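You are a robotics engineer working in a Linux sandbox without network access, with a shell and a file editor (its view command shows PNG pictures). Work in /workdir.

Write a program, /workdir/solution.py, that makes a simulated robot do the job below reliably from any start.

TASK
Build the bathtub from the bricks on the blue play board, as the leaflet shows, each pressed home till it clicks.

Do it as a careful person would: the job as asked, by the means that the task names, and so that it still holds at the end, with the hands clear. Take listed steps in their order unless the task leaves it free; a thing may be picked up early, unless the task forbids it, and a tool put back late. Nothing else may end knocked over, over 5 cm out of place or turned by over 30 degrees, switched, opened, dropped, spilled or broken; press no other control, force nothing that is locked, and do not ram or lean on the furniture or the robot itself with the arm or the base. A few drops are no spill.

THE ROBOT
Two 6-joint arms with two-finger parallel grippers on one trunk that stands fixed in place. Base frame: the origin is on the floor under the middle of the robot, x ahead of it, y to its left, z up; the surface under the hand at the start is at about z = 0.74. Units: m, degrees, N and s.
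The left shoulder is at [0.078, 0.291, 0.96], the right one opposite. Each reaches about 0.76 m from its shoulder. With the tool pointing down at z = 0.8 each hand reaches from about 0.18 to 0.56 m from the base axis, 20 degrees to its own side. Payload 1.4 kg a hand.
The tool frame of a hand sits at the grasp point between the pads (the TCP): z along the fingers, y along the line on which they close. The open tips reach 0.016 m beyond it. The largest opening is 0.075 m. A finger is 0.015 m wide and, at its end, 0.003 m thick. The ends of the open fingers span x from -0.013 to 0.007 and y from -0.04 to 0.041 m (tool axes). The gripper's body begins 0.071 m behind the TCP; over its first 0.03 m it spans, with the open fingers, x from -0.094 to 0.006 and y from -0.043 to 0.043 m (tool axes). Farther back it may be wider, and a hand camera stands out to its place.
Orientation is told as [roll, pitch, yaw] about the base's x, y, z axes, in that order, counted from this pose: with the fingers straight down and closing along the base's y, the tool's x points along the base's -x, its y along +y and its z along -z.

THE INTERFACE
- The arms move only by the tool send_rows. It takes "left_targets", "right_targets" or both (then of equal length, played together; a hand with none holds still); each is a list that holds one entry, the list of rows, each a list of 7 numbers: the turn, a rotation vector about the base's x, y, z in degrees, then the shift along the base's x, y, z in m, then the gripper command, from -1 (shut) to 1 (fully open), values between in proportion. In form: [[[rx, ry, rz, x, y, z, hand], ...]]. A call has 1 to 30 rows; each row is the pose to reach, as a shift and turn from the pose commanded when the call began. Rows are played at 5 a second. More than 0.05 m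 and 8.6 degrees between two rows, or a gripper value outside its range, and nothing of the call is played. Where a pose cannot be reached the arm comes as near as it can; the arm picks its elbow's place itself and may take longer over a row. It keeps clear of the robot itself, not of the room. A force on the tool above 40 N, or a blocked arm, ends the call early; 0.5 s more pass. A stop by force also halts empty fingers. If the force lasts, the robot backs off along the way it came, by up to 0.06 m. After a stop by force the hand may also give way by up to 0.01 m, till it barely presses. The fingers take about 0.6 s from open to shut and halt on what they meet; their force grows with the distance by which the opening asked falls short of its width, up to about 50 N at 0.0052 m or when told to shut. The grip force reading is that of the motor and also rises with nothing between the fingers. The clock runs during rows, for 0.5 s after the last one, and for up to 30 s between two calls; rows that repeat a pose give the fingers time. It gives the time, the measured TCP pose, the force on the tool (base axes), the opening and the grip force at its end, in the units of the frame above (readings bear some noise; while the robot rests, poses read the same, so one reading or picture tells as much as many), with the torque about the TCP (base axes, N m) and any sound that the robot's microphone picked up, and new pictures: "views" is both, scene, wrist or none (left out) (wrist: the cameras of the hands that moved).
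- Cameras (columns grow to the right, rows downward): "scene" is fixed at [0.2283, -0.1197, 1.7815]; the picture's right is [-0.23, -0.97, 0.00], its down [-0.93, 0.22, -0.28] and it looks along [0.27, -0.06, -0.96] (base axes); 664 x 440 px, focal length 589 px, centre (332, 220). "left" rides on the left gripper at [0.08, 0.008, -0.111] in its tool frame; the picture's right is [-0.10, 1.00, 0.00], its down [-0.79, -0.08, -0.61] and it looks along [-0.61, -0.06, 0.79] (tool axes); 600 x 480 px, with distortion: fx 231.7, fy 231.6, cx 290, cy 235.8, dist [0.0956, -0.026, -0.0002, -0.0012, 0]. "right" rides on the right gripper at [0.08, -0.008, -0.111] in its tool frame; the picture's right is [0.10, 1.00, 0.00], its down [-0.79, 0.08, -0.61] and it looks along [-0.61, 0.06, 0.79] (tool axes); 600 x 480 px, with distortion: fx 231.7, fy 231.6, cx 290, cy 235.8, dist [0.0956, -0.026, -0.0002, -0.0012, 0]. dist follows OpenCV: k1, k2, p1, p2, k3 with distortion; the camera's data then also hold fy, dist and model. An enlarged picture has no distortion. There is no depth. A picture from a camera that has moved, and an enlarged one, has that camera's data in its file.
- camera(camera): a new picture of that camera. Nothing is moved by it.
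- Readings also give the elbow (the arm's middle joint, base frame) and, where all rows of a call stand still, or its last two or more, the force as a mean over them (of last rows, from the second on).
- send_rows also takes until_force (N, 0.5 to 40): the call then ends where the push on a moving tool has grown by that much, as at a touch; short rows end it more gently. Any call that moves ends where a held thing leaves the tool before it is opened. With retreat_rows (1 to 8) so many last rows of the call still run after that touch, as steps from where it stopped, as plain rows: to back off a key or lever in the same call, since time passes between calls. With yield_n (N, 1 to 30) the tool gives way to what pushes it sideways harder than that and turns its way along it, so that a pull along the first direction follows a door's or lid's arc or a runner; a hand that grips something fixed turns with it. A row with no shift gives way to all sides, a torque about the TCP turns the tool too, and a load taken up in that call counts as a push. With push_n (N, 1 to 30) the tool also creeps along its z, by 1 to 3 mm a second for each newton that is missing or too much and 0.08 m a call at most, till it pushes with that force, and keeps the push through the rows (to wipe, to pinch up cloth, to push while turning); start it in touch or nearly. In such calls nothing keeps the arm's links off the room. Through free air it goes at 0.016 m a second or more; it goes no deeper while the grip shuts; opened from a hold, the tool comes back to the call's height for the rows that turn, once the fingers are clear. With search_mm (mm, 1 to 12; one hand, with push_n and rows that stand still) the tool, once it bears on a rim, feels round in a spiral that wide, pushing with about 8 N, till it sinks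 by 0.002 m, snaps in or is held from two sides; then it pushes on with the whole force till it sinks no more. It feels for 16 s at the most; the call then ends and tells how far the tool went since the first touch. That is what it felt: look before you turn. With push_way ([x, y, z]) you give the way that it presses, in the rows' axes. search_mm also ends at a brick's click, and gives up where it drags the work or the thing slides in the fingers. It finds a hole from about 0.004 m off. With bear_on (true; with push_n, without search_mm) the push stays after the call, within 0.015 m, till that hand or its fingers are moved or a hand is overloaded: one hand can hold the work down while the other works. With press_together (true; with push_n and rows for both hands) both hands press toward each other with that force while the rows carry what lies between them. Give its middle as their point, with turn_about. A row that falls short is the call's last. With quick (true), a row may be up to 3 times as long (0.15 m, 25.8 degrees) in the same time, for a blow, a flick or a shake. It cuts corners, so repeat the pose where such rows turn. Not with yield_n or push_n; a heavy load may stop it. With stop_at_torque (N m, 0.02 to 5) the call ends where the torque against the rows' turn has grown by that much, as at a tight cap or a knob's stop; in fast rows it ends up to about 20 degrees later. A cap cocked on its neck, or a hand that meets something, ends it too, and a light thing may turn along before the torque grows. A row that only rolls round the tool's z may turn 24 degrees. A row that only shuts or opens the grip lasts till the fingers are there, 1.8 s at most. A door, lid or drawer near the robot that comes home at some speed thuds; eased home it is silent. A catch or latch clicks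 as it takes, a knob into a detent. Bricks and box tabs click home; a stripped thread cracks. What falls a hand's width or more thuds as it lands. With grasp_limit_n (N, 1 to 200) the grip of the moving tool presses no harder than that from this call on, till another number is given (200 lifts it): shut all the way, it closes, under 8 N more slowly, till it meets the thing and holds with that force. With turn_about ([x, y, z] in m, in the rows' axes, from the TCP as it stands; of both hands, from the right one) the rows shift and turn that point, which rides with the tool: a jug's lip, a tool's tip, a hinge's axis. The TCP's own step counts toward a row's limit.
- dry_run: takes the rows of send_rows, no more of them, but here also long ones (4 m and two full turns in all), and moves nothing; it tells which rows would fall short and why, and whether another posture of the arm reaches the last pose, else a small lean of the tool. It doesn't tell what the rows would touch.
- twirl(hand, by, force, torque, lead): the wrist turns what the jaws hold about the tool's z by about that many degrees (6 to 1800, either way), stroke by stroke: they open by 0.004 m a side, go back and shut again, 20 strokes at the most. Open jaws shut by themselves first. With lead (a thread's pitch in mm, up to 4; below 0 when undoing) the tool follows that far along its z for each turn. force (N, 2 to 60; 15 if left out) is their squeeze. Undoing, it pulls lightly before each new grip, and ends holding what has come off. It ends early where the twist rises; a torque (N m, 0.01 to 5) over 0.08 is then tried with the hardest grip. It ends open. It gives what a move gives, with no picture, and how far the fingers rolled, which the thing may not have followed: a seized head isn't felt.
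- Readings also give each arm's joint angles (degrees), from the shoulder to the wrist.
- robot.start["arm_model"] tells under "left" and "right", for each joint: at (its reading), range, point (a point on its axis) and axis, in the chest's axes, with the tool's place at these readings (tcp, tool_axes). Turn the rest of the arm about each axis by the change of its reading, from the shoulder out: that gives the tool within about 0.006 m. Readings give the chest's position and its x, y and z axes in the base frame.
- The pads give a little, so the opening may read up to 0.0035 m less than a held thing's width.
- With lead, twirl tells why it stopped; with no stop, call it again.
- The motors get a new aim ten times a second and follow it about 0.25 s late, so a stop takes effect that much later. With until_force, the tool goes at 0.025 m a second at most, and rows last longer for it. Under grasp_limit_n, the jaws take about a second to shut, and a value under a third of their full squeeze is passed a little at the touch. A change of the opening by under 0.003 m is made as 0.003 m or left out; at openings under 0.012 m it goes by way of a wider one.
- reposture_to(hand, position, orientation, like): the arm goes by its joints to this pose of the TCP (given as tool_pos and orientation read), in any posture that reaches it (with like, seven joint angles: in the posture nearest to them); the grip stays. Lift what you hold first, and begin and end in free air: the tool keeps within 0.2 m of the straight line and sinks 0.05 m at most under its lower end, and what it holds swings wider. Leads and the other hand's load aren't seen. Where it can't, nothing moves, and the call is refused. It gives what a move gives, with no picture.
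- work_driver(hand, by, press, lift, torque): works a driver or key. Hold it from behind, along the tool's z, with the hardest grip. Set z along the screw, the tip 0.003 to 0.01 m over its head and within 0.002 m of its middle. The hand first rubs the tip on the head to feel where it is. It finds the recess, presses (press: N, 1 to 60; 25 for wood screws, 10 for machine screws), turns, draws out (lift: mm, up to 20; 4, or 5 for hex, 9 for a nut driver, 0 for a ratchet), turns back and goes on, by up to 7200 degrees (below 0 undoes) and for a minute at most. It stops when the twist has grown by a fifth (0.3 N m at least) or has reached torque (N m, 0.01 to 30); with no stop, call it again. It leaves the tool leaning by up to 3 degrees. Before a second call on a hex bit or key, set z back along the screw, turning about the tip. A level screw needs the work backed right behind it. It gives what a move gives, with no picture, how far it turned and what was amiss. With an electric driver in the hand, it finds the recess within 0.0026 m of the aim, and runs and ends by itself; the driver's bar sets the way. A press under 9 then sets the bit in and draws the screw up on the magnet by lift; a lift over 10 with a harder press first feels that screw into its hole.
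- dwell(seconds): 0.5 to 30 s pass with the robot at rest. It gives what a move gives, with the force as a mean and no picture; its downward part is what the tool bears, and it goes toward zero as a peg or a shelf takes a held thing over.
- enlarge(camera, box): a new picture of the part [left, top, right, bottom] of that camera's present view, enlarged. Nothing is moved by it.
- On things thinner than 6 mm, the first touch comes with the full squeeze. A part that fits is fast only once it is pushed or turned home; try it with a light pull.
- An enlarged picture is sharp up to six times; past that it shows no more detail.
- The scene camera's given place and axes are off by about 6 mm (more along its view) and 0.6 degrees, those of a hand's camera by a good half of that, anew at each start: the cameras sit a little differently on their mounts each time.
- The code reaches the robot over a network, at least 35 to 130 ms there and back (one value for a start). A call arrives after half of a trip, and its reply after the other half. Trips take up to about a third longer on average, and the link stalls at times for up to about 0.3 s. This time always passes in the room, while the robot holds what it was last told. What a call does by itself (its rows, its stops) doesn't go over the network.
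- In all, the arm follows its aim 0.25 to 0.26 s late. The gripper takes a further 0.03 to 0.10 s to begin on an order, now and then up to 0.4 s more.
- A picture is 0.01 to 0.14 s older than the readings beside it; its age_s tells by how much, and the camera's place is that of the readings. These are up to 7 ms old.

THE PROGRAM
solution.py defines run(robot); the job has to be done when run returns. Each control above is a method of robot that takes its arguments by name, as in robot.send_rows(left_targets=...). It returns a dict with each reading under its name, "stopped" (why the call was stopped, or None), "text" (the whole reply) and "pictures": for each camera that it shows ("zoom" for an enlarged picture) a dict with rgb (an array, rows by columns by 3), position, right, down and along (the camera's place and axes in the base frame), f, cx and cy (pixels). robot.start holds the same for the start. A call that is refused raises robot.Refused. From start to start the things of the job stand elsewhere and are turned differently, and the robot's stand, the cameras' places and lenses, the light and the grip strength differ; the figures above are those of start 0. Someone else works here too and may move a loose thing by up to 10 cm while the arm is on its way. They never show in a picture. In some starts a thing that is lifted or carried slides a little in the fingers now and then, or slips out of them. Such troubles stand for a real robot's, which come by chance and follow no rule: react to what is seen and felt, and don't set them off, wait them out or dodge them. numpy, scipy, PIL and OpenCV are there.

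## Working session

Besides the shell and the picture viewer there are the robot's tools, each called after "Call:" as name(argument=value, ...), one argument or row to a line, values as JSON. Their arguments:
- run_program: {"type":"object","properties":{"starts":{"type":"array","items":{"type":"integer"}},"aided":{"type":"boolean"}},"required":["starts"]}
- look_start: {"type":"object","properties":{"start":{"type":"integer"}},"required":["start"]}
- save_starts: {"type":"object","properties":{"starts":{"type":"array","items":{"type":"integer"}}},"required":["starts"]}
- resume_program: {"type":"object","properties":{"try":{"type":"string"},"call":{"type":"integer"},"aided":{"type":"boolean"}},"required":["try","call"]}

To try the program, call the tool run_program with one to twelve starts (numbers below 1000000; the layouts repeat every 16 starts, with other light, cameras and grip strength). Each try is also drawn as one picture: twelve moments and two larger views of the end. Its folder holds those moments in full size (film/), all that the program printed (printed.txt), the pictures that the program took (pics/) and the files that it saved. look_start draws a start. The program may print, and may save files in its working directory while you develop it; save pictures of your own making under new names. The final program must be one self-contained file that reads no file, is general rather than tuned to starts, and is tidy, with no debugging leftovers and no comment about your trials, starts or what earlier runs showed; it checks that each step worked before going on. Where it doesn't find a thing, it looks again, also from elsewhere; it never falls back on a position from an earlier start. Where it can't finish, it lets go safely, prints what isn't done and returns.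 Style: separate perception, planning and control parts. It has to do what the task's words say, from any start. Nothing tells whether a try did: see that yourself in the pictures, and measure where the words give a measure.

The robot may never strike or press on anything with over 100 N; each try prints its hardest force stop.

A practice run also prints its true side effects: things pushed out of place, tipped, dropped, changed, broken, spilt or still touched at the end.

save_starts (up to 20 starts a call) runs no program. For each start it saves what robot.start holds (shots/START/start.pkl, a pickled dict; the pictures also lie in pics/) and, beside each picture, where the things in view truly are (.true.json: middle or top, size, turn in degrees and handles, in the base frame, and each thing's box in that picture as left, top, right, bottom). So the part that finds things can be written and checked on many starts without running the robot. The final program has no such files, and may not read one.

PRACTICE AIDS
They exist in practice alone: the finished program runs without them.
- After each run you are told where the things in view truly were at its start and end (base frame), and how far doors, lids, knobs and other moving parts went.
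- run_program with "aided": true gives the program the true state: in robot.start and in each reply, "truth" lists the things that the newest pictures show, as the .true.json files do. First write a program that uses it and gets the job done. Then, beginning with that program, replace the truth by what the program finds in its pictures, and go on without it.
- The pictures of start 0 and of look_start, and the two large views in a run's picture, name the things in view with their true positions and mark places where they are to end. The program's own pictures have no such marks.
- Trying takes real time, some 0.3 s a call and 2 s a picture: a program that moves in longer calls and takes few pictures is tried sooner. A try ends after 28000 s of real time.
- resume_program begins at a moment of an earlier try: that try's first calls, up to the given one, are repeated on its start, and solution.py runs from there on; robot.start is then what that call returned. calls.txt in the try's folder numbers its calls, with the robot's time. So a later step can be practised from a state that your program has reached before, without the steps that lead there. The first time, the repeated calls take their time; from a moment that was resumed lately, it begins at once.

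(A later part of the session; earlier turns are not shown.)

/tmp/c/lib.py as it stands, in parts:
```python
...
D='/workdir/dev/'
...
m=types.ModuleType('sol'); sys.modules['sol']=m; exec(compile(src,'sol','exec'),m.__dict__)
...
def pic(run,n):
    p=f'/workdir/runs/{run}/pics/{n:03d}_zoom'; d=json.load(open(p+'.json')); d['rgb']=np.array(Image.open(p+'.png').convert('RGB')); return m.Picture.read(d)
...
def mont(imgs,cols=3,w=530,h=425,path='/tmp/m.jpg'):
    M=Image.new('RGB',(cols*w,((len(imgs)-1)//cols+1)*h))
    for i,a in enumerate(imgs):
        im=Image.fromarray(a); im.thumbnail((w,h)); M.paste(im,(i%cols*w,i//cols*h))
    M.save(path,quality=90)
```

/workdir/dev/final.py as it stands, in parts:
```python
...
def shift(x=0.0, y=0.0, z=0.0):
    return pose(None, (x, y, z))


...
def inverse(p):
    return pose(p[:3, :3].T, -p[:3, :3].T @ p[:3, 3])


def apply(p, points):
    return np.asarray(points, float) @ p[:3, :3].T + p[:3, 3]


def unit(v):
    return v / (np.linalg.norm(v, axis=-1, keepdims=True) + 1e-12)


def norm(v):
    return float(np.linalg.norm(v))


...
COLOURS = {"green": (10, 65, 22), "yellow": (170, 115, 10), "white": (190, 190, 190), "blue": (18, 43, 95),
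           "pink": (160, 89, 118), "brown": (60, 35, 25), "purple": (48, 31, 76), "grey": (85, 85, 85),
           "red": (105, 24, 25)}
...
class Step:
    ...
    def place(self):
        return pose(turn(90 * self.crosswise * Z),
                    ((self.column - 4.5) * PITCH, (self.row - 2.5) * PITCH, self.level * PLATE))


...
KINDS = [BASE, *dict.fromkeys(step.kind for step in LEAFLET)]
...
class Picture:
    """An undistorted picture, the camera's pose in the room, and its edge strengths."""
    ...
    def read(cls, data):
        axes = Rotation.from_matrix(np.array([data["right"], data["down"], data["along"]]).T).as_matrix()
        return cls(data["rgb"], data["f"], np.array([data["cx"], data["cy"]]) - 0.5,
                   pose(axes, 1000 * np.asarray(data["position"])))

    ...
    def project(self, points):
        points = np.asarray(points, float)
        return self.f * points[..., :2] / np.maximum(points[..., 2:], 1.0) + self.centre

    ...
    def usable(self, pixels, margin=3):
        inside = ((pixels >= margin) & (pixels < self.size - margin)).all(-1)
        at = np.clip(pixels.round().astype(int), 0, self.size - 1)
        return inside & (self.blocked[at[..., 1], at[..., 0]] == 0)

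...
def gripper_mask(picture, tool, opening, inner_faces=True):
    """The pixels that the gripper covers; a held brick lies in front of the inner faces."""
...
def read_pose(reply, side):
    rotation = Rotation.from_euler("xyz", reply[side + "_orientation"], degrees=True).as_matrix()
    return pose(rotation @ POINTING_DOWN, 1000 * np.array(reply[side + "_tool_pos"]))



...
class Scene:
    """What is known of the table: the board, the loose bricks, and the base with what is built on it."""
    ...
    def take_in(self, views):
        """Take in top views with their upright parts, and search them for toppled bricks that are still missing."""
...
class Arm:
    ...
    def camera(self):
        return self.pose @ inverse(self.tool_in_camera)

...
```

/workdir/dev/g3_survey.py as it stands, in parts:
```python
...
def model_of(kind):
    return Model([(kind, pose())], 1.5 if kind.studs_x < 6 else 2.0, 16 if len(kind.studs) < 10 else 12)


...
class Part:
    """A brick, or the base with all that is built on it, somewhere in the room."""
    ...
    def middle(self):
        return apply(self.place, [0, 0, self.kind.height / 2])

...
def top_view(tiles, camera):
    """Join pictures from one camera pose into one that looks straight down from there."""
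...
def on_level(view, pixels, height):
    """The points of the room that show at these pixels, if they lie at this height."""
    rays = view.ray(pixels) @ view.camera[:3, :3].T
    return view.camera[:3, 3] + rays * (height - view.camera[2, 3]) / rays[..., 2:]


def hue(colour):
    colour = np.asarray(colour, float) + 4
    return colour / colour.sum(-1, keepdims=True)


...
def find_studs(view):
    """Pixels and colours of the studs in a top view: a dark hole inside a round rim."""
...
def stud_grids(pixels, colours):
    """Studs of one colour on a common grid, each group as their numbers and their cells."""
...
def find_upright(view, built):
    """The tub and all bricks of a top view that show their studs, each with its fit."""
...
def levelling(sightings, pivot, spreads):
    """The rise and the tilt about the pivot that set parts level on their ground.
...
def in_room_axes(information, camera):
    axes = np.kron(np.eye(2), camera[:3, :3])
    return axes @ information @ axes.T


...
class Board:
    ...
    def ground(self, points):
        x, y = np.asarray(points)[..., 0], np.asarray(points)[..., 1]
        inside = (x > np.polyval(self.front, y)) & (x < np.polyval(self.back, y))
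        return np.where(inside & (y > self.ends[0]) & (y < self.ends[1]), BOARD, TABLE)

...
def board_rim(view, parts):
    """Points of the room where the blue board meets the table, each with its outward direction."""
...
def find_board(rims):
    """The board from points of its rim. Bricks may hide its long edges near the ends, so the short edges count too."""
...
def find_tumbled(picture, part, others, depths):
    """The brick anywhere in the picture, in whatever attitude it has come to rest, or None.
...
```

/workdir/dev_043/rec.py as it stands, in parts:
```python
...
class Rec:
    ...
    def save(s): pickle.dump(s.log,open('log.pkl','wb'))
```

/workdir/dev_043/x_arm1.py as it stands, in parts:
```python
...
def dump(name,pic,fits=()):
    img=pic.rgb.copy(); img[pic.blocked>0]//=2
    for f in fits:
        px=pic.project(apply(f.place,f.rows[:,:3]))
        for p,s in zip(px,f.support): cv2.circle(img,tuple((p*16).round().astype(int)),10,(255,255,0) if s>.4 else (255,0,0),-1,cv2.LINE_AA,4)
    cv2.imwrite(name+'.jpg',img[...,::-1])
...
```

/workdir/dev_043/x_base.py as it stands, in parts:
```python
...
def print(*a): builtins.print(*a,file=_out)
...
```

View /tmp/ends.jpg

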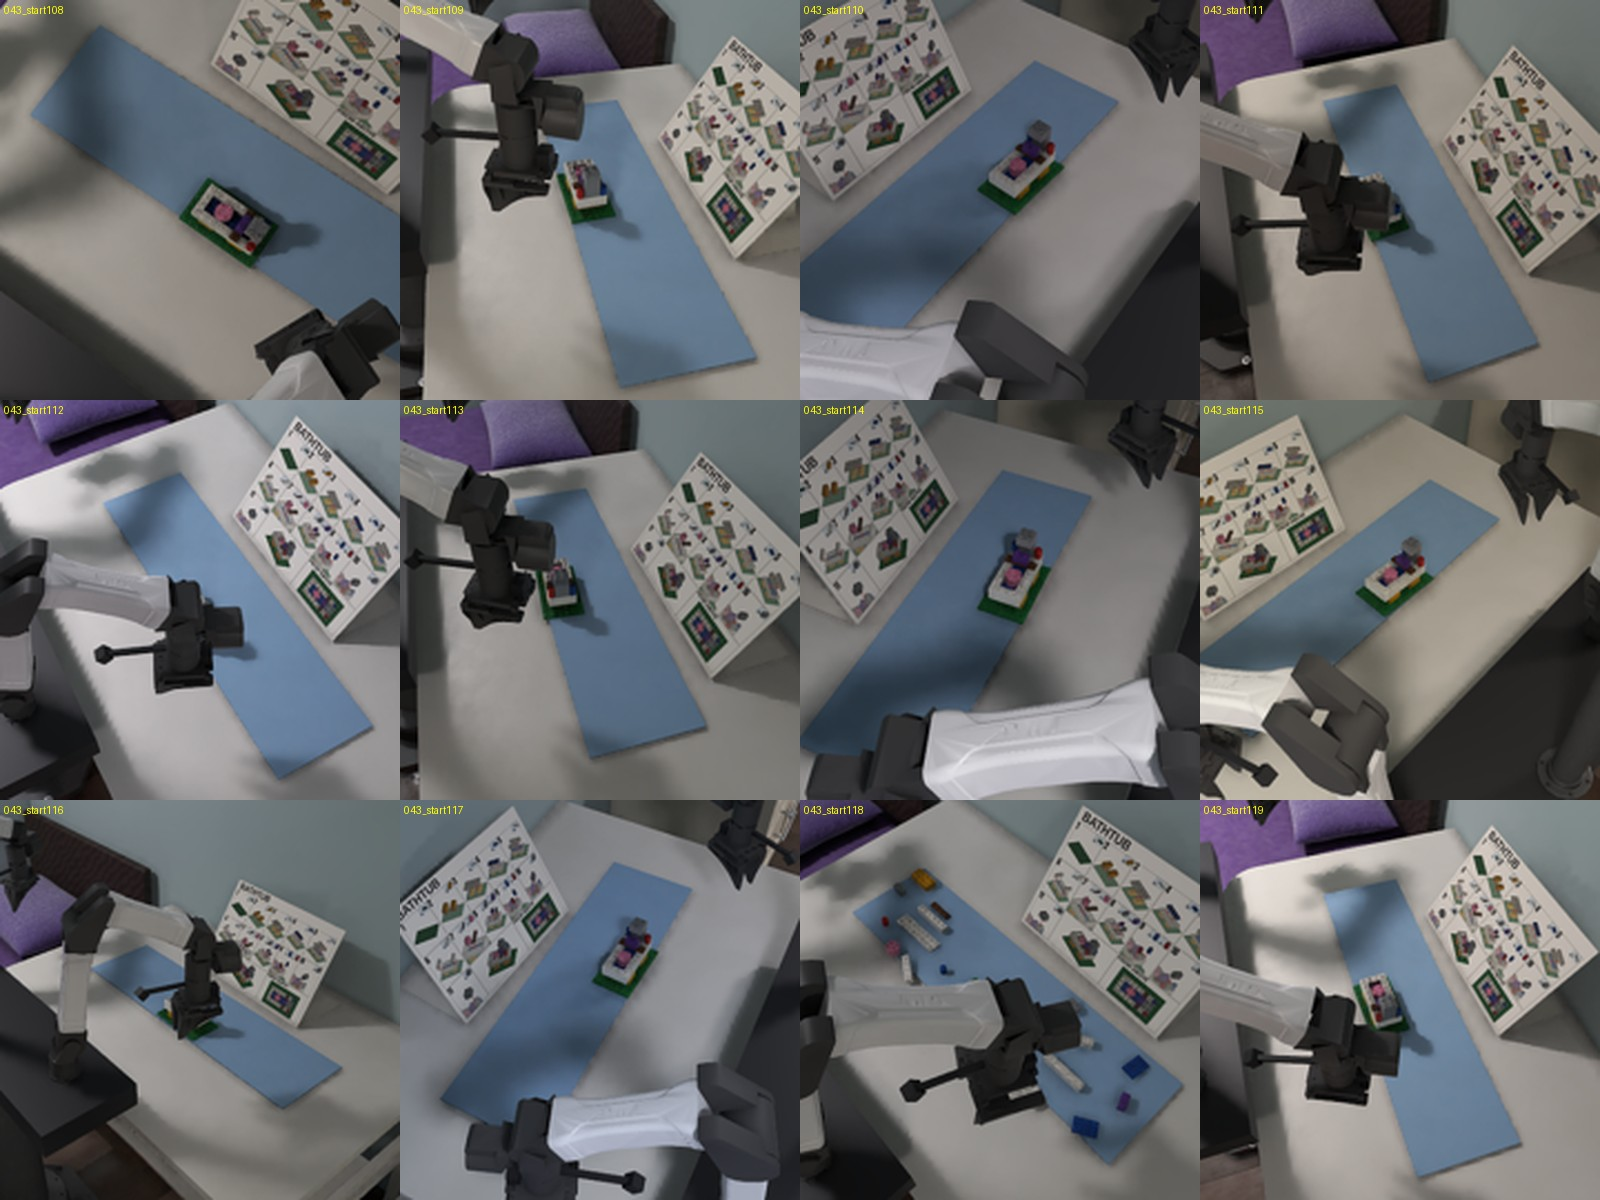

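View /workdir/runs/043_start118/film.png

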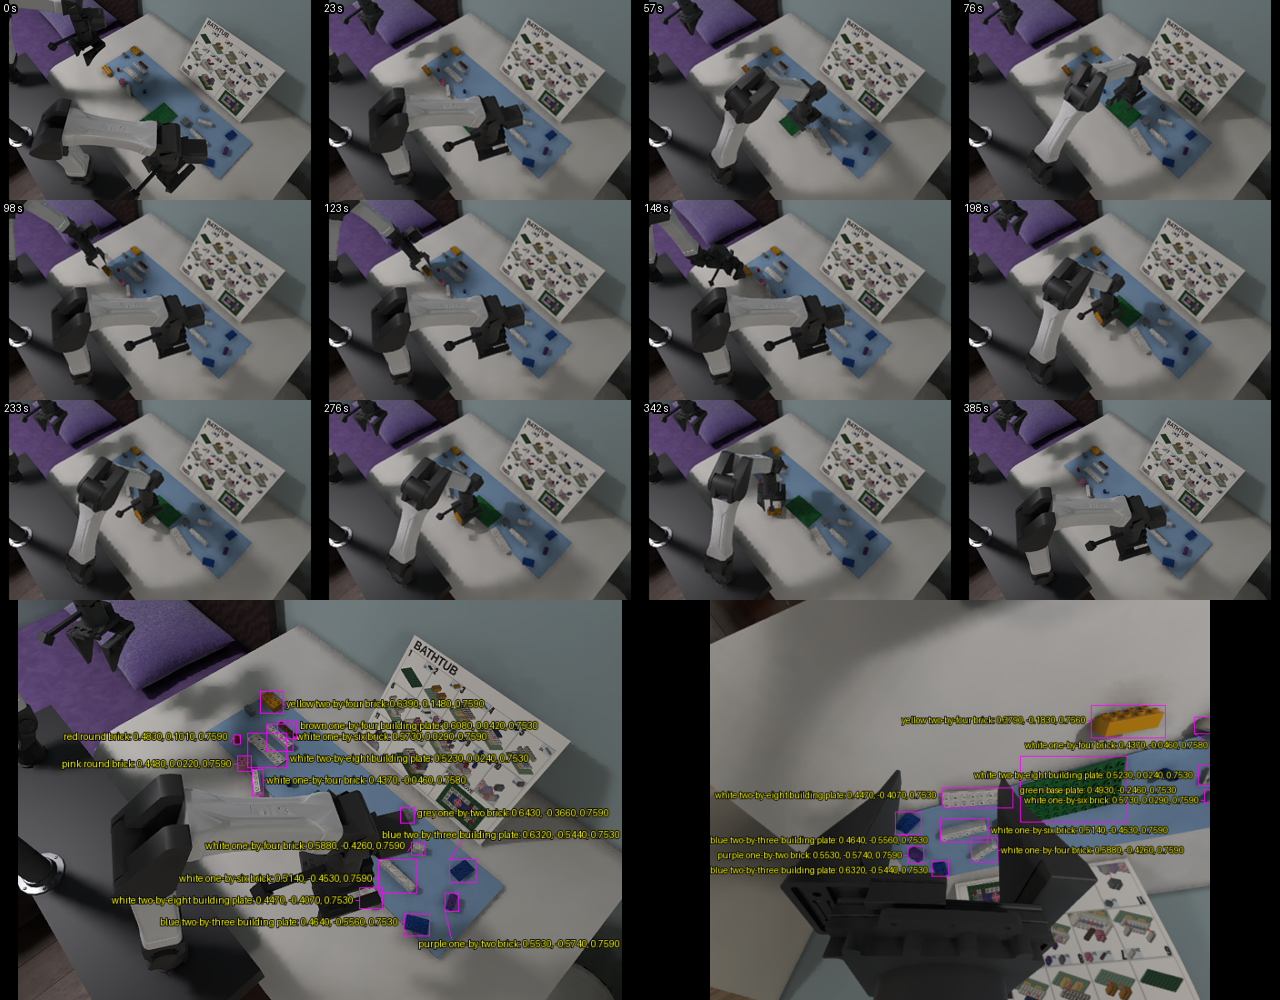

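```bash
cat > /tmp/c/h.py <<'EOF'
from lib import *
from PIL import ImageDraw
imgs=[]
for s in range(108,120):
    if s==118: continue
    f=sorted(glob.glob(f'/workdir/runs/043_start{s}/pics/*_zoom.png'),key=lambda p:int(os.path.basename(p).split('_')[0]))[-1]
    im=Image.open(f).convert('RGB'); im=Image.fromarray(((np.array(im)/255.)**.7*255).astype(np.uint8)); ImageDraw.Draw(im).text((4,4),f'{s} {os.path.basename(f)}',fill='yellow'); imgs.append(np.array(im))
mont(imgs,4,400,320,'/tmp/m.jpg')
fs=sorted(glob.glob('/workdir/runs/043_start118/pics/*_zoom.png'),key=lambda p:int(os.path.basename(p).split('_')[0]))
print([int(os.path.basename(f).split('_')[0]) for f in fs])
EOF
cd /tmp/c; python h.py; cat /workdir/runs/043_start118/calls.txt | awk '{printf "%s:%s%s ", $1, int($2), substr($4,1,1)}' | cut -c1-3500
```

```text
[7, 9, 11, 12, 13, 14, 17, 18, 19, 20, 27, 29, 31, 32, 33, 34, 37, 38, 39, 40, 42, 43, 45, 46, 50, 52, 54, 57, 61, 68, 73, 74, 75, 81, 83, 85, 87, 90, 92, 94, 96, 98, 106, 108, 110, 112, 114, 117, 119, 121, 123, 131, 132, 133, 138, 140, 142, 144, 149, 154, 155, 161, 162, 164, 167, 169, 172, 179, 182, 184, 186, 188, 192, 198, 202, 203, 205, 207, 209, 213, 219, 222, 224, 227, 229, 232, 239, 242, 243, 245, 247, 249, 252, 259, 262, 264, 266, 268, 272, 278, 281, 282, 284, 287, 289, 292, 298, 302, 304, 306, 308, 311, 318, 321, 322, 324, 326, 328, 331, 338, 341, 342, 344, 346, 348, 350, 353, 360]
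1:0r 2:3s 3:3r 4:8s 5:9s 6:9e 7:11s 8:11e 9:12s 10:12e 11:13e 12:13e 13:13e 14:15s 15:15e 16:16e 17:16e 18:16e 19:23s 20:24r 21:30s 22:31s 23:31e 24:32s 25:32e 26:34s 27:34e 28:34e 29:34e 30:34e 31:37s 32:37e 33:38e 34:38e 35:38e 36:42s 37:42e 38:42e 39:43e 40:43e 41:57s 42:57s 43:57e 44:59s 45:60e 46:61s 47:61e 48:63s 49:63e 50:64s 51:69s 52:69e 53:71s 54:72s 55:73s 56:74s 57:76s 58:76e 59:79s 60:80r 61:83s 62:83e 63:84e 64:84e 65:92r 66:93s 67:98s 68:98e 69:100s 70:100e 71:101s 72:101e 73:103s 74:103e 75:104s 76:104e 77:105s 78:105e 79:107s 80:107e 81:108s 82:108e 83:109s 84:109e 85:111s 86:112s 87:113r 88:115s 89:117s 90:117e 91:119s 92:119e 93:120s 94:120e 95:122s 96:122e 97:123s 98:123e 99:124s 100:124e 101:126s 102:126e 103:127s 104:127e 105:128s 106:129e 107:130s 108:131s 109:132r 110:134s 111:138s 112:138e 113:139e 114:139e 115:140r 116:141s 117:147s 118:147e 119:149s 120:149e 121:151s 122:151e 123:153s 124:153e 125:154s 126:161s 127:163s 128:163e 129:165s 130:166s 131:167s 132:169s 133:169e 134:169e 135:177s 136:178s 137:179r 138:182s 139:182e 140:183e 141:185s 142:185e 143:187s 144:187e 145:188s 146:189e 147:190s 148:192s 149:192e 150:194s 151:195s 152:196s 153:197s 154:199s 155:199e 156:201s 157:202s 158:202e 159:204s 160:204e 161:206s 162:206e 163:207s 164:207e 165:209s 166:212s 167:212e 168:214s 169:215s 170:216s 171:217s 172:219s 173:219e 174:221s 175:222s 176:222e 177:223e 178:225s 179:225e 180:226s 181:226e 182:228s 183:228e 184:229s 185:233s 186:233e 187:234s 188:236s 189:236s 190:238s 191:239s 192:239e 193:241s 194:243s 195:243e 196:245s 197:245e 198:246s 199:246e 200:248s 201:248e 202:250s 203:253s 204:253e 205:255s 206:256s 207:257s 208:258s 209:260s 210:260e 211:262s 212:263s 213:263e 214:263e 215:265s 216:265e 217:267s 218:267e 219:268s 220:269e 221:270s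 222:273s 223:273e 224:275s 225:276s 226:277s 227:278s 228:280s 229:280e 230:282s 231:283s 232:283e 233:285s 234:285e 235:287s 236:287e 237:289s 238:289e 239:291s 240:294s 241:294e 242:296s 243:297s 244:298s 245:299s 246:300s 247:301e 248:302s 249:304s 250:304e 251:304e 252:306s 253:306e 254:307s 255:307e 256:309s 257:309e 258:311s 259:314s 260:314e 261:316s 262:317s 263:318s 264:319s 265:321s 266:321e 267:322s 268:324s 269:324e 270:326s 271:326e 272:328s 273:328e 274:330s 275:330e 276:331s 277:335s 278:335e 279:336s 280:338s 281:338s 282:340s 283:341s 284:341e 285:343s 286:344s 287:344e 288:344e 289:346s 290:346e 291:348s 292:348e 293:349s 294:349e 295:351s 296:352s 297:353e 298:354s 299:355s 300:356s 301:357s 302:359s 303:359e 304:361s 305:362s 306:362e 307:362e 308:364s 309:364e 310:366s 311:366e 312:367s 313:367e 314:369s 315:369e 316:370s 317:373s 318:373e 319:375s 320:376s 321:377s 322:378s 323:380s 324:380e 325:382s 326:385s 
```

View /tmp/m.jpg

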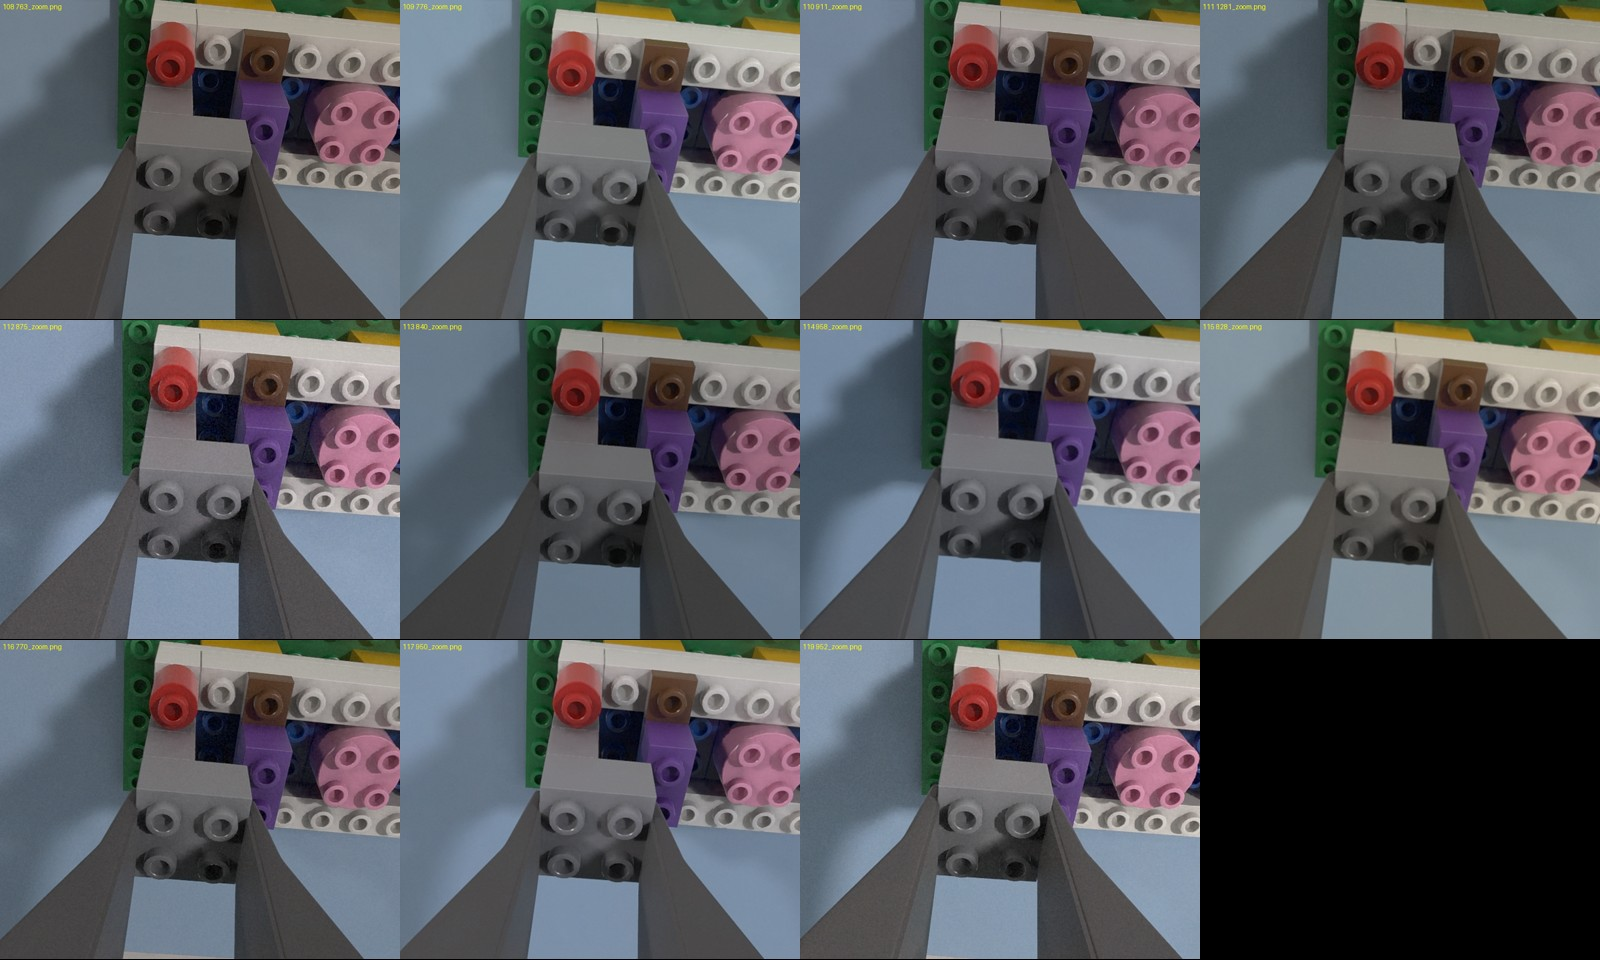

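```bash
cat > /tmp/c/h.py <<'EOF'
from lib import *
from PIL import ImageDraw
imgs=[]
for n in (81,98,106,131,132,133,138,144,149,154,155,161,162,164,169,172,179,182,188,192,198,202,203,209,213,219,222,232,239,360):
    f=f'/workdir/runs/043_start118/pics/{n:03d}_zoom.png'
    im=Image.open(f).convert('RGB').resize((320,256)); im=Image.fromarray(((np.array(im)/255.)**.7*255).astype(np.uint8)); ImageDraw.Draw(im).text((4,4),f'{n}',fill='red'); imgs.append(np.array(im))
mont(imgs,6,280,224,'/tmp/m.jpg')
EOF
cd /tmp/c; python h.py
```

```text
(no output)
```

View /tmp/m.jpg

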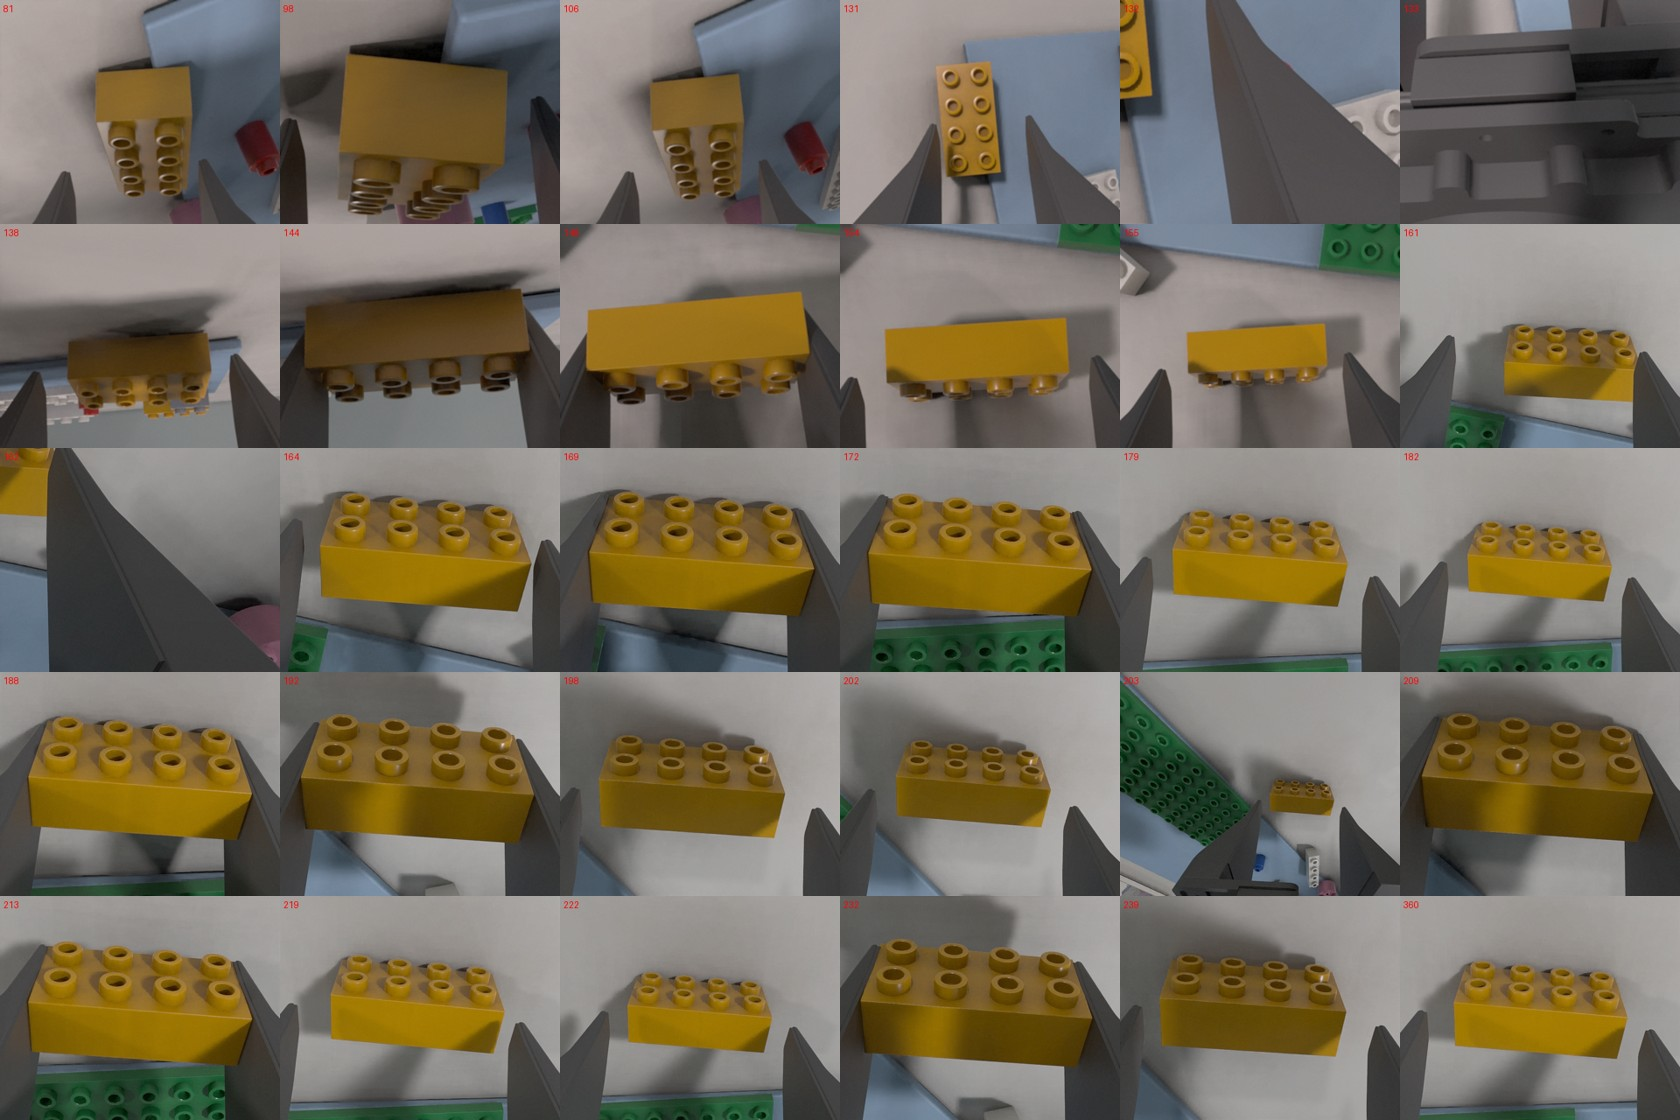

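```bash
cat > /tmp/c/i.py <<'EOF'
from lib import *
m.log=lambda *a:None
imgs=[]
for n,d in ((81,165),(106,165),(131,165),(138,165),(144,135),(149,135),(154,165),(161,165),(179,165)):
    p=pic('043_start118',n)
    ray=p.camera[:3,:3]@m.unit(p.ray(p.size/2)); c=p.camera[:3,3]+ray*d
    r=m.find_tumbled(p,m.Part(m.FOOT,m.shift(*c-[0,0,9.6]),m.model_of(m.FOOT)),[],(-15,0,15))
    print(n,'cam',p.camera[:3,3].round(),'along',ray, r and (r.middle.round(1),round(r.tilt),r.place[:3,2],round(r.evidence,2)))
EOF
cd /tmp/c; python i.py; cat /workdir/runs/043_start118/pics/138_zoom.json | head -c 700; cd /workdir/dev; cat g2_kin.py | sed -n 1,100p
```

```text
81 cam [439. 287. 846.] along [ 0.01 -0.85 -0.53] None
106 cam [438. 288. 846.] along [ 0.03 -0.85 -0.52] None
131 cam [377. 119. 928.] along [ 0.33  0.07 -0.94] (array([430.7, 127.9, 753.5]), 158, array([ 0.36, -0.07, -0.93]), 0.85)
138 cam [254. 163. 788.] along [ 0.96 -0.16 -0.22] None
144 cam [291. 161. 768.] along [ 0.98 -0.19 -0.06] None
149 cam [ 372. -163.  919.] along [ 0.1   0.04 -0.99] (array([ 390. , -157.9,  763.2]), 101, array([-0.97, -0.17, -0.18]), 0.72)
154 cam [ 348. -168.  936.] along [ 0.23  0.04 -0.97] (array([ 383.4, -160.9,  763.8]), 105, array([-0.95, -0.15, -0.26]), 0.68)
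161 cam [ 298. -180.  913.] along [ 0.46  0.09 -0.88] (array([ 389.7, -145.6,  759.8]), 88, array([-0.98, -0.18,  0.03]), 0.87)
179 cam [ 304. -202.  915.] along [ 0.43 -0.04 -0.9 ] (array([ 378.2, -209.5,  760.6]), 88, array([-0.99,  0.17,  0.03]), 0.86)
{"position": [0.2541, 0.1633, 0.7879], "right": [0.2032, 0.9755, 0.0847], "down": [0.0105, -0.0888, 0.9961], "along": [0.979, -0.2015, -0.0282], "f": 806.7, "cx": 286.1, "cy": 397.9, "age_s": 0.117}

# =============================================================================
# Planning: reach, clearance, grasps and routes
# =============================================================================

POINTING_DOWN = np.diag([-1.0, 1.0, -1.0])


class Kinematics:
    """Joint angles to tool pose and back, for an arm whose joints 2 to 4 are parallel."""

    def __init__(self, model, chest):
        used = [i for i, (low, high) in enumerate(model["range"]) if high > low]
        self.rest, self.limits = np.array(model["at"])[used], np.array(model["range"])[used]
        self.points = 1000 * np.array(model["point"])[used] + chest
        self.axes = unit(np.array(model["axis"])[used])
        self.tool = pose(Rotation.from_matrix(np.array(model["tool_axes"]).T).as_matrix(),
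                         1000 * np.array(model["tcp"]) + chest)
        self.foot = self.points[0, :2]
        self.wrist = self.points[4] + self.axes[4] * ((self.points[5] - self.points[4]) @ self.axes[4])
        self.outward = np.cross(self.axes[1], Z)
        self.wrist_in_tool = apply(inverse(self.tool), self.wrist)
        self.reach = np.linalg.norm(np.diff([*self.points[1:4], self.wrist], axis=0), axis=1).sum()

    def forward(self, angles):
        result = np.eye(4)
        for point, axis, angle in zip(self.points, self.axes, angles - self.rest):
            rotation = turn(axis * angle)
            result = result @ pose(rotation, point - rotation @ point)
        return result @ self.tool

    def bearing(self, tool):
        return heading(tool[:2, 3] - self.foot)

    def torques(self, angles, point, force):
        """The joints' torques (N m) with which the tool exerts a force at a point."""
        result, link = [], np.eye(4)
        for origin, axis, angle in zip(self.points, self.axes, angles - self.rest):
            result.append(link[:3, :3] @ axis @ np.cross(point - apply(link, origin), force) / 1000)
            rotation = turn(axis * angle)
            link = link @ pose(rotation, origin - rotation @ origin)
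        return np.array(result)

    def _flat(self, v):
        return complex(v @ self.outward, -v[2])

    @staticmethod
    def _swing(axis, a, b):
        return np.degrees(np.arctan2(axis @ np.cross(a, b), a @ b - (a @ axis) * (b @ axis)))

    def solve(self, tool):
        """Joint angles with the elbow up, and the arm's reserve of length (below 0: out of reach)."""
        motion = tool @ inverse(self.tool)
        wrist = apply(motion, self.wrist) - self.points[0]
        pan = wrap(heading(wrist) - heading(self.wrist - self.points[0]))
        back = turn(-pan * Z)
        rotation, wrist = back @ motion[:3, :3], back @ wrist + self.points[0]
        bend, lean, roll = self.axes[1], self.axes[4], self.axes[5]
        aim = rotation @ roll
        side = np.sign(bend @ np.cross(lean, roll))
        fifth = side * np.degrees(np.arcsin(np.clip(aim @ bend, -1, 1)) - np.arcsin(roll @ bend))
        pitch = self._swing(bend, turn(lean * fifth) @ roll, aim)
        sixth = self._swing(roll, lean, (turn(bend * pitch) @ turn(lean * fifth)).T @ rotation @ lean)
        upper, lower = self._flat(self.points[2] - self.points[1]), self._flat(self.points[3] - self.points[2])
        span = self._flat(wrist - turn(bend * pitch) @ (self.wrist - self.points[3]) - self.points[1])
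        cosine = (abs(span) ** 2 - abs(upper) ** 2 - abs(lower) ** 2) / (2 * abs(upper) * abs(lower))
        third = np.arccos(np.clip(cosine, -1, 1)) - np.angle(lower / upper)
        second, third = np.degrees([np.angle(span / (upper + lower * np.exp(1j * third))), third])
        angles = self.rest + [pan * self.axes[0, 2], second, third, pitch - second - third, fifth, sixth]
        angles[3:] = wrap(angles[3:])
        return angles, abs(upper) + abs(lower) - abs(span)

    def within_reach(self, tool):
        """A quick test that rules out poses whose wrist is plainly too far away."""
        wrist = apply(tool, self.wrist_in_tool) - self.points[0]
        shoulder = self.points[1] - self.points[0]
        return np.hypot(norm(wrist[:2]) - norm(shoulder[:2]), wrist[2] - shoulder[2]) < self.reach - 15

    def margin(self, tool):
        """How far the pose is from the arm's limits, in degrees or, for its length, millimetres."""
        angles, reserve = self.solve(tool)
        return min(reserve, (angles - self.limits[:, 0]).min(), (self.limits[:, 1] - angles).min())

    def attainable(self, angles):
        """The tool's pose at these angles. If they pass the arm's limits, the tool leans outward to stay within."""
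        tool = self.forward(angles)
        axis = turn(self.bearing(tool) * Z) @ -Y
        leaning = (pose(turn(lean * axis) @ tool[:3, :3], tool[:3, 3]) for lean in np.arange(0, 10, 0.25))
        tool = first(option for option in leaning if self.margin(option) > 0.5)
        return self.forward(np.clip(angles, *(self.limits + [0.5, -0.5]).T)) if tool is None else tool


def read_pose(reply, side):
    rotation = Rotation.from_euler("xyz", reply[side + "_orientation"], degrees=True).as_matrix()
    return pose(rotation @ POINTING_DOWN, 1000 * np.array(reply[side + "_tool_pos"]))
```

Call:
save_starts(
  starts=[118,111],
)

```text
shots/118: start.pkl, pics/000_scene.true.json, pics/000_right.true.json, pics/000_left.true.json
shots/111: start.pkl, pics/000_scene.true.json, pics/000_right.true.json, pics/000_left.true.json
```

```bash
ls /workdir/runs/043_start118 /workdir/runs/043_start118/pics | head -20; cat > /tmp/c/sv.py <<'EOF'
from lib import *
import sys
m.log=lambda *a:None
st=pickle.load(open('/workdir/shots/118/start.pkl','rb'))
TOOL={s:m.inverse(m.Picture.read(st['pictures'][s]).camera)@m.read_pose(st,s) for s in ('left','right')}
def groups(run,limit=400):
    fs=sorted(glob.glob(f'/workdir/runs/{run}/pics/*_zoom.json'),key=lambda p:int(os.path.basename(p).split('_')[0]))
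    ns=[int(os.path.basename(f).split('_')[0]) for f in fs]; J={n:json.load(open(f)) for n,f in zip(ns,fs)}
    out=[]; i=0
    while i+3<len(ns):
        g=ns[i:i+4]
        if g[3]-g[0]==3 and J[g[0]]['position'][2]>1.0 and J[g[0]]['along'][2]<-.9 and all(np.allclose(J[k]['position'],J[g[0]]['position'],atol=2e-3) for k in g) and (i+4==len(ns) or ns[i+4]!=g[3]+1):
            out.append(g); i+=4
        else: i+=1
    return out
def raw(run,g):
    tiles=[pic(run,n) for n in g]; c=tiles[0].camera
    side='left' if c[1,0]*0+c[0,0]*0+ (c[:3,1]@[0,1,0])<0 else 'right'
    best=None
    for s in ('left','right'):
        masks=[m.gripper_mask(t,TOOL[s],6) for t in tiles]
        v=np.mean(np.concatenate([t.rgb[k>0].ravel() for t,k in zip(tiles,masks)]))
        if best is None or v<best[0]: best=(v,masks)
    for t,k in zip(tiles,best[1]): t.blocked=cv2.dilate(k,np.ones((15,15),np.uint8))
    return m.top_view(tiles,c)
def levelled(view,built=0,board=None):
    found=m.find_upright(view,built)
    change=m.levelling([(p.place,m.in_room_axes(f.information,view.camera),m.BOARD if board is None else board.ground(p.middle)) for p,f in found.items()],view.camera[:3,3]-[0,0,110],(8,4,4))
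    view.camera=change@view.camera
    for p in found: p.place=change@p.place
    return view,list(found)
def load(run,count=5):
    path=f'/tmp/c/views/{run}.pkl'
    if not os.path.exists(path):
        os.makedirs('/tmp/c/views',exist_ok=True); vs=[]
        for g in groups(run)[:count]:
            v=raw(run,g); vs.append(dict(rgb=v.rgb,f=v.f,centre=v.centre,camera=v.camera,blocked=v.blocked))
        pickle.dump(vs,open(path,'wb'))
    out=[]
    for v in pickle.load(open(path,'rb')):
        view=m.Picture(v['rgb'],v['f'],v['centre'],v['camera']); view.blocked=v['blocked']; out.append(view)
    return out
def survey(run):
    views=[levelled(v) for v in load(run)]; sc=m.Scene(); sc.board=m.find_board([m.board_rim(*v) for v in views]); sc.take_in(views); return sc,views
def name(p): return f'{p.kind.colour[:3]}{len(p.kind.studs)}'
if __name__=='__main__':
    for run in sys.argv[1:]:
        sc,views=survey(run)
        print(run[-3:],'missing',[str(k) for k in sc.missing],'|',' '.join(f'{name(p)}@{p.middle[0]:.0f},{p.middle[1]:.0f},{p.middle[2]:.0f} t{p.tilt:.0f} e{p.evidence:.2f};' for p in sc.parts if p.tilt>3 or p.evidence<.62),flush=True)
EOF
cd /tmp/c; (python sv.py $(cd /workdir/runs; ls -d 043_*) > s043.txt 2>&1 & python sv.py $(cd /workdir/runs; ls -d 039_*) > s039.txt 2>&1; wait); cat s043.txt s039.txt
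```

```text
/workdir/runs/043_start118:
calls.txt
film
film.png
pics
printed.txt
solution.py

/workdir/runs/043_start118/pics:
000_left.json
000_left.png
000_right.json
000_right.png
000_scene.json
000_scene.png
007_zoom.json
007_zoom.png
009_zoom.json
009_zoom.png
011_zoom.json
108 missing [] | pur2@434,-534,754 t18 e0.93; yel8@424,56,754 t7 e0.91;
109 missing [] | 
110 missing [] | whi4@435,116,755 t10 e0.90; bro4@431,38,749 t11 e0.86; blu1@437,177,748 t90 e0.79;
111 missing [] | bro4@430,130,761 t9 e0.94;
112 missing [] | pur2@429,-558,753 t12 e0.90;
113 missing [] | whi4@435,71,755 t10 e0.95; whi4@433,-604,748 t90 e0.82;
114 missing [] | whi6@430,117,756 t8 e0.95; gre2@485,-501,751 t5 e0.80;
115 missing [] | whi16@431,-321,749 t7 e0.90;
116 missing [] | whi16@430,-401,750 t7 e0.96; gre2@459,89,758 t3 e0.89;
117 missing [] | whi4@433,-455,754 t9 e0.90; whi6@430,134,748 t90 e0.83;
118 missing ['blue 2x3 plate', 'purple 1x2 brick'] | whi4@423,-61,755 t15 e0.91; bro4@607,28,757 t3 e0.89; yel8@429,125,754 t180 e0.81;
119 missing [] | gre2@461,132,751 t4 e0.86; whi4@420,32,748 t90 e0.78; gre4@426,-469,753 t11 e0.61;
100 missing [] | whi16@429,-402,750 t7 e0.93;
101 missing [] | whi4@434,-457,755 t9 e0.91; whi6@430,129,748 t90 e0.81;
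102 missing ['blue 2x3 plate', 'purple 1x2 brick'] | whi4@422,-62,755 t15 e0.92; yel8@376,138,750 t0 e0.61;
103 missing [] | blu1@458,207,761 t5 e0.92; gre4@428,-463,755 t21 e0.83; whi4@416,35,748 t90 e0.82; gre2@456,135,757 t4 e0.80; blu6@462,-531,743 t0 e0.52;
104 missing [] | yel8@427,108,755 t10 e0.94; blu6@433,-512,748 t12 e0.92; whi4@418,2,748 t90 e0.89;
105 missing [] | blu6@444,-531,749 t19 e0.85; gre2@427,37,754 t18 e0.83;
106 missing [] | whi4@423,2,748 t90 e0.81;
107 missing [] | blu1@428,92,750 t3 e0.93; gre2@424,-519,754 t17 e0.85;
t96 missing [] | pur2@426,-555,753 t11 e0.89;
t97 missing [] | whi4@433,76,755 t10 e0.89; whi4@427,-603,748 t90 e0.81;
t98 missing [] | whi6@427,116,756 t8 e0.94; gre2@485,-504,751 t5 e0.78;
t99 missing [] | whi16@432,-319,749 t6 e0.90;
```

```bash
cat > /tmp/c/j.py <<'EOF'
from sv import *
imgs=[]
for run,pt in (('043_start118',(435,140,757)),('039_start102',(435,140,757)),('043_start111',(432,129,757))):
    sc,views=survey(run); print(run,[f'{name(p)}@{p.middle[0]:.0f},{p.middle[1]:.0f},{p.middle[2]:.0f} e{p.evidence:.2f}' for p in sc.parts if p.middle[1]>-20])
    for i,(view,parts) in enumerate(views):
        c=view.project(m.apply(m.inverse(view.camera),pt)).astype(int)
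        if not view.usable(c[None],0)[0]: continue
        print('  view',i,[f'{name(p)}@{p.middle.round()} t{p.tilt:.0f} e{p.evidence:.2f}' for p in parts if m.norm(p.middle-pt)<70])
        img=((view.rgb/255.)**.7*255).astype(np.uint8); px,col=m.find_studs(view)
        for q in px: cv2.circle(img,q.astype(int).tolist(),3,(0,255,0),-1)
        near=np.linalg.norm(px-c,axis=1)<90; print('    cols',col[near].tolist())
        img=np.pad(img,((200,200),(200,200),(0,0)))[c[1]+60:c[1]+340,c[0]+30:c[0]+370]; imgs.append(cv2.resize(img,None,fx=1.5,fy=1.5))
mont(imgs)
EOF
cd /tmp/c; python j.py
```

```text
043_start118 ['whi6@562,7,757 e0.90', 'yel8@634,131,757 e0.89', 'bro4@607,28,757 e0.89', 'whi16@512,4,750 e0.86', 'red1@477,84,757 e0.85', 'gre2@571,139,757 e0.84', 'yel8@429,125,754 e0.81', 'pin4@438,5,750 e0.74']
  view 1 []
    cols [[114, 81, 51], [114, 80, 48], [107, 73, 39], [108, 73, 37], [104, 69, 29], [105, 69, 28], [103, 67, 21], [106, 69, 24]]
039_start102 ['whi6@561,7,757 e0.92', 'whi16@512,4,750 e0.90', 'red1@476,83,757 e0.89', 'bro4@597,17,750 e0.89', 'yel8@632,130,757 e0.88', 'gre2@570,139,757 e0.87', 'pin4@437,4,750 e0.74', 'yel8@376,138,750 e0.61']
  view 1 ['red1@[476.  83. 758.] t1 e0.89']
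    cols [[117, 85, 52], [118, 86, 52], [111, 77, 38], [114, 80, 39], [107, 72, 26], [109, 73, 29], [105, 69, 22], [107, 70, 20]]
043_start111 ['bro4@430,130,761 e0.94', 'pin4@631,-7,757 e0.90', 'whi6@458,55,757 e0.90', 'yel8@641,167,757 e0.87', 'red1@588,114,757 e0.86', 'gre2@636,94,757 e0.83']
  view 1 ['bro4@[430. 130. 761.] t9 e0.94']
    cols [[142, 123, 108], [144, 124, 109], [147, 127, 111], [150, 130, 115]]
```

View /tmp/m.jpg

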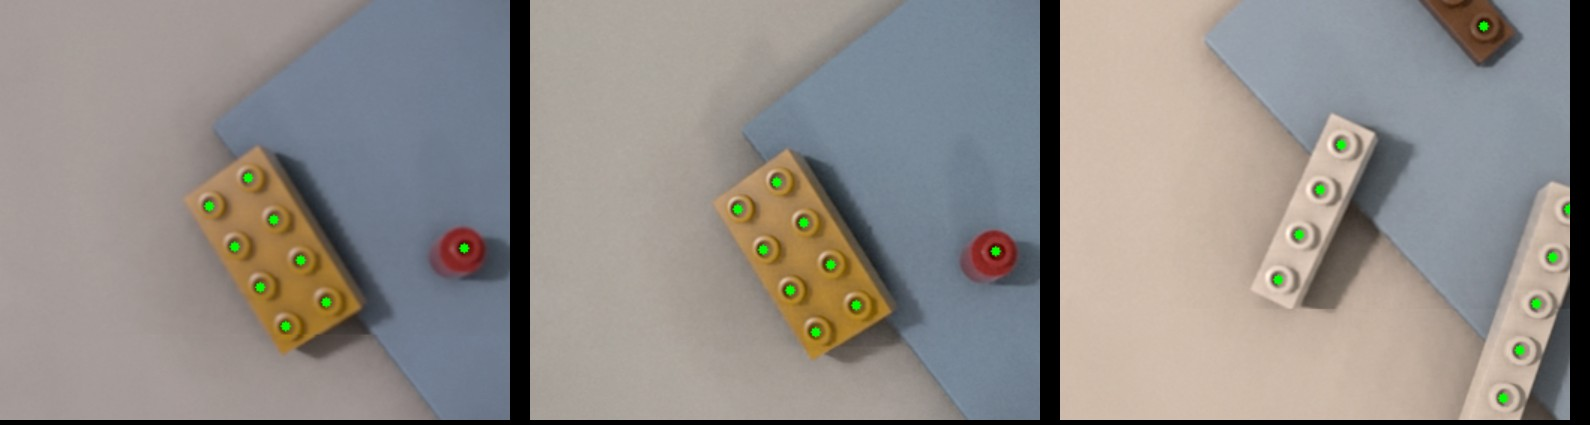

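```bash
cat > /tmp/c/k.py <<'EOF'
from sv import *
rows=[]
for run in sys.argv[2:]:
    for i,view in enumerate(load(run)):
        px,col=m.find_studs(view); ref=np.percentile(view.rgb[view.blocked==0][::37],75,axis=0)
        for members,cells in m.stud_grids(px,col):
            shape=tuple(sorted(np.ptp(cells,axis=0)+1)); 
            rows.append((run,i,shape,len(members),np.median(col[members],axis=0),ref,m.on_level(view,px[members].mean(0),765)))
pickle.dump(rows,open(sys.argv[1],'wb'))
EOF
cd /tmp/c; (python k.py k43.pkl $(cd /workdir/runs; ls -d 043_*) & python k.py k39.pkl $(cd /workdir/runs; ls -d 039_*); wait); cat > /tmp/c/k2.py <<'EOF'
from lib import *
rows=pickle.load(open('k43.pkl','rb'))+pickle.load(open('k39.pkl','rb'))
W=Image.new('RGB',(1600,1000),'black'); from PIL import ImageDraw; D=ImageDraw.Draw(W)
for j,(shape,n) in enumerate((((1,4),4),((2,4),8),((2,2),4),((1,2),2),((2,3),6),((1,6),6))):
    R=[r for r in rows if r[2]==shape and r[3]==n]; ox,oy=j%3*530,j//3*500
    D.rectangle((ox,oy,ox+520,oy+490),outline='grey'); D.text((ox+5,oy+5),f'{shape} n={len(R)}  x: red-blue share, y: brightness/ref')
    for x in (-.4,-.2,0,.2,.4): D.line((ox+260+x*450,oy,ox+260+x*450,oy+490),fill=(40,40,40))
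    for y in (.25,.5,.75,1): D.line((ox,oy+490-y*400,ox+520,oy+490-y*400),fill=(40,40,40))
    for r in R:
        h=m.hue(r[4]); x=ox+260+(h[0]-h[2])*450; y=oy+490-r[4].sum()/r[5].sum()*400
        c=tuple(int(v) for v in r[4]/r[4].max()*255); D.ellipse((x-3,y-3,x+3,y+3),fill=c)
W.save('/tmp/m.jpg',quality=92)
for kind in m.KINDS[1:]:
    R=[r for r in rows if r[2]==(kind.studs_y,kind.studs_x) and r[3]==len(kind.studs)]
    same=[k for k in m.KINDS if (k.studs_x,k.studs_y)==(kind.studs_x,kind.studs_y)]
    e=sorted(m.norm(m.hue(r[4])-m.hue(m.COLOURS[kind.colour])) for r in R if min(same,key=lambda k:m.norm(m.hue(r[4])-m.hue(m.COLOURS[k.colour])))==kind)
    print(kind,len(e),np.round(np.percentile(e,(50,90)),2),np.round(e[-8:],2))
EOF
python k2.py
```

```text
yellow 2x4 brick 70 [0.04 0.35] [0.35 0.36 0.36 0.37 0.37 0.37 0.37 0.38]
white 2x8 plate 50 [0.01 0.03] [0.03 0.03 0.03 0.03 0.03 0.04 0.04 0.06]
blue 2x3 plate 65 [0.02 0.34] [0.33 0.34 0.34 0.34 0.35 0.36 0.36 0.36]
white 1x6 brick 60 [0.02 0.03] [0.03 0.03 0.04 0.04 0.04 0.07 0.18 0.21]
white 1x4 brick 58 [0.02 0.03] [0.03 0.03 0.03 0.04 0.04 0.05 0.06 0.24]
pink 2x2 round brick 44 [0.01 0.03] [0.03 0.03 0.03 0.03 0.04 0.07 0.07 0.3 ]
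brown 1x4 plate 42 [0.02 0.05] [0.04 0.04 0.05 0.05 0.05 0.05 0.06 0.07]
purple 1x2 brick 34 [0.02 0.04] [0.02 0.03 0.03 0.03 0.04 0.04 0.22 0.22]
grey 1x2 brick 102 [0.02 0.16] [0.17 0.17 0.17 0.17 0.23 0.23 0.33 0.34]
blue 1x1 round brick 107 [0.27 0.36] [0.36 0.36 0.36 0.36 0.36 0.36 0.37 0.41]
red 1x1 round brick 56 [0.08 0.27] [0.25 0.26 0.28 0.34 0.34 0.35 0.36 0.36]
grey 2x2 brick 46 [0.02 0.29] [0.03 0.03 0.26 0.32 0.34 0.35 0.35 0.37]
```

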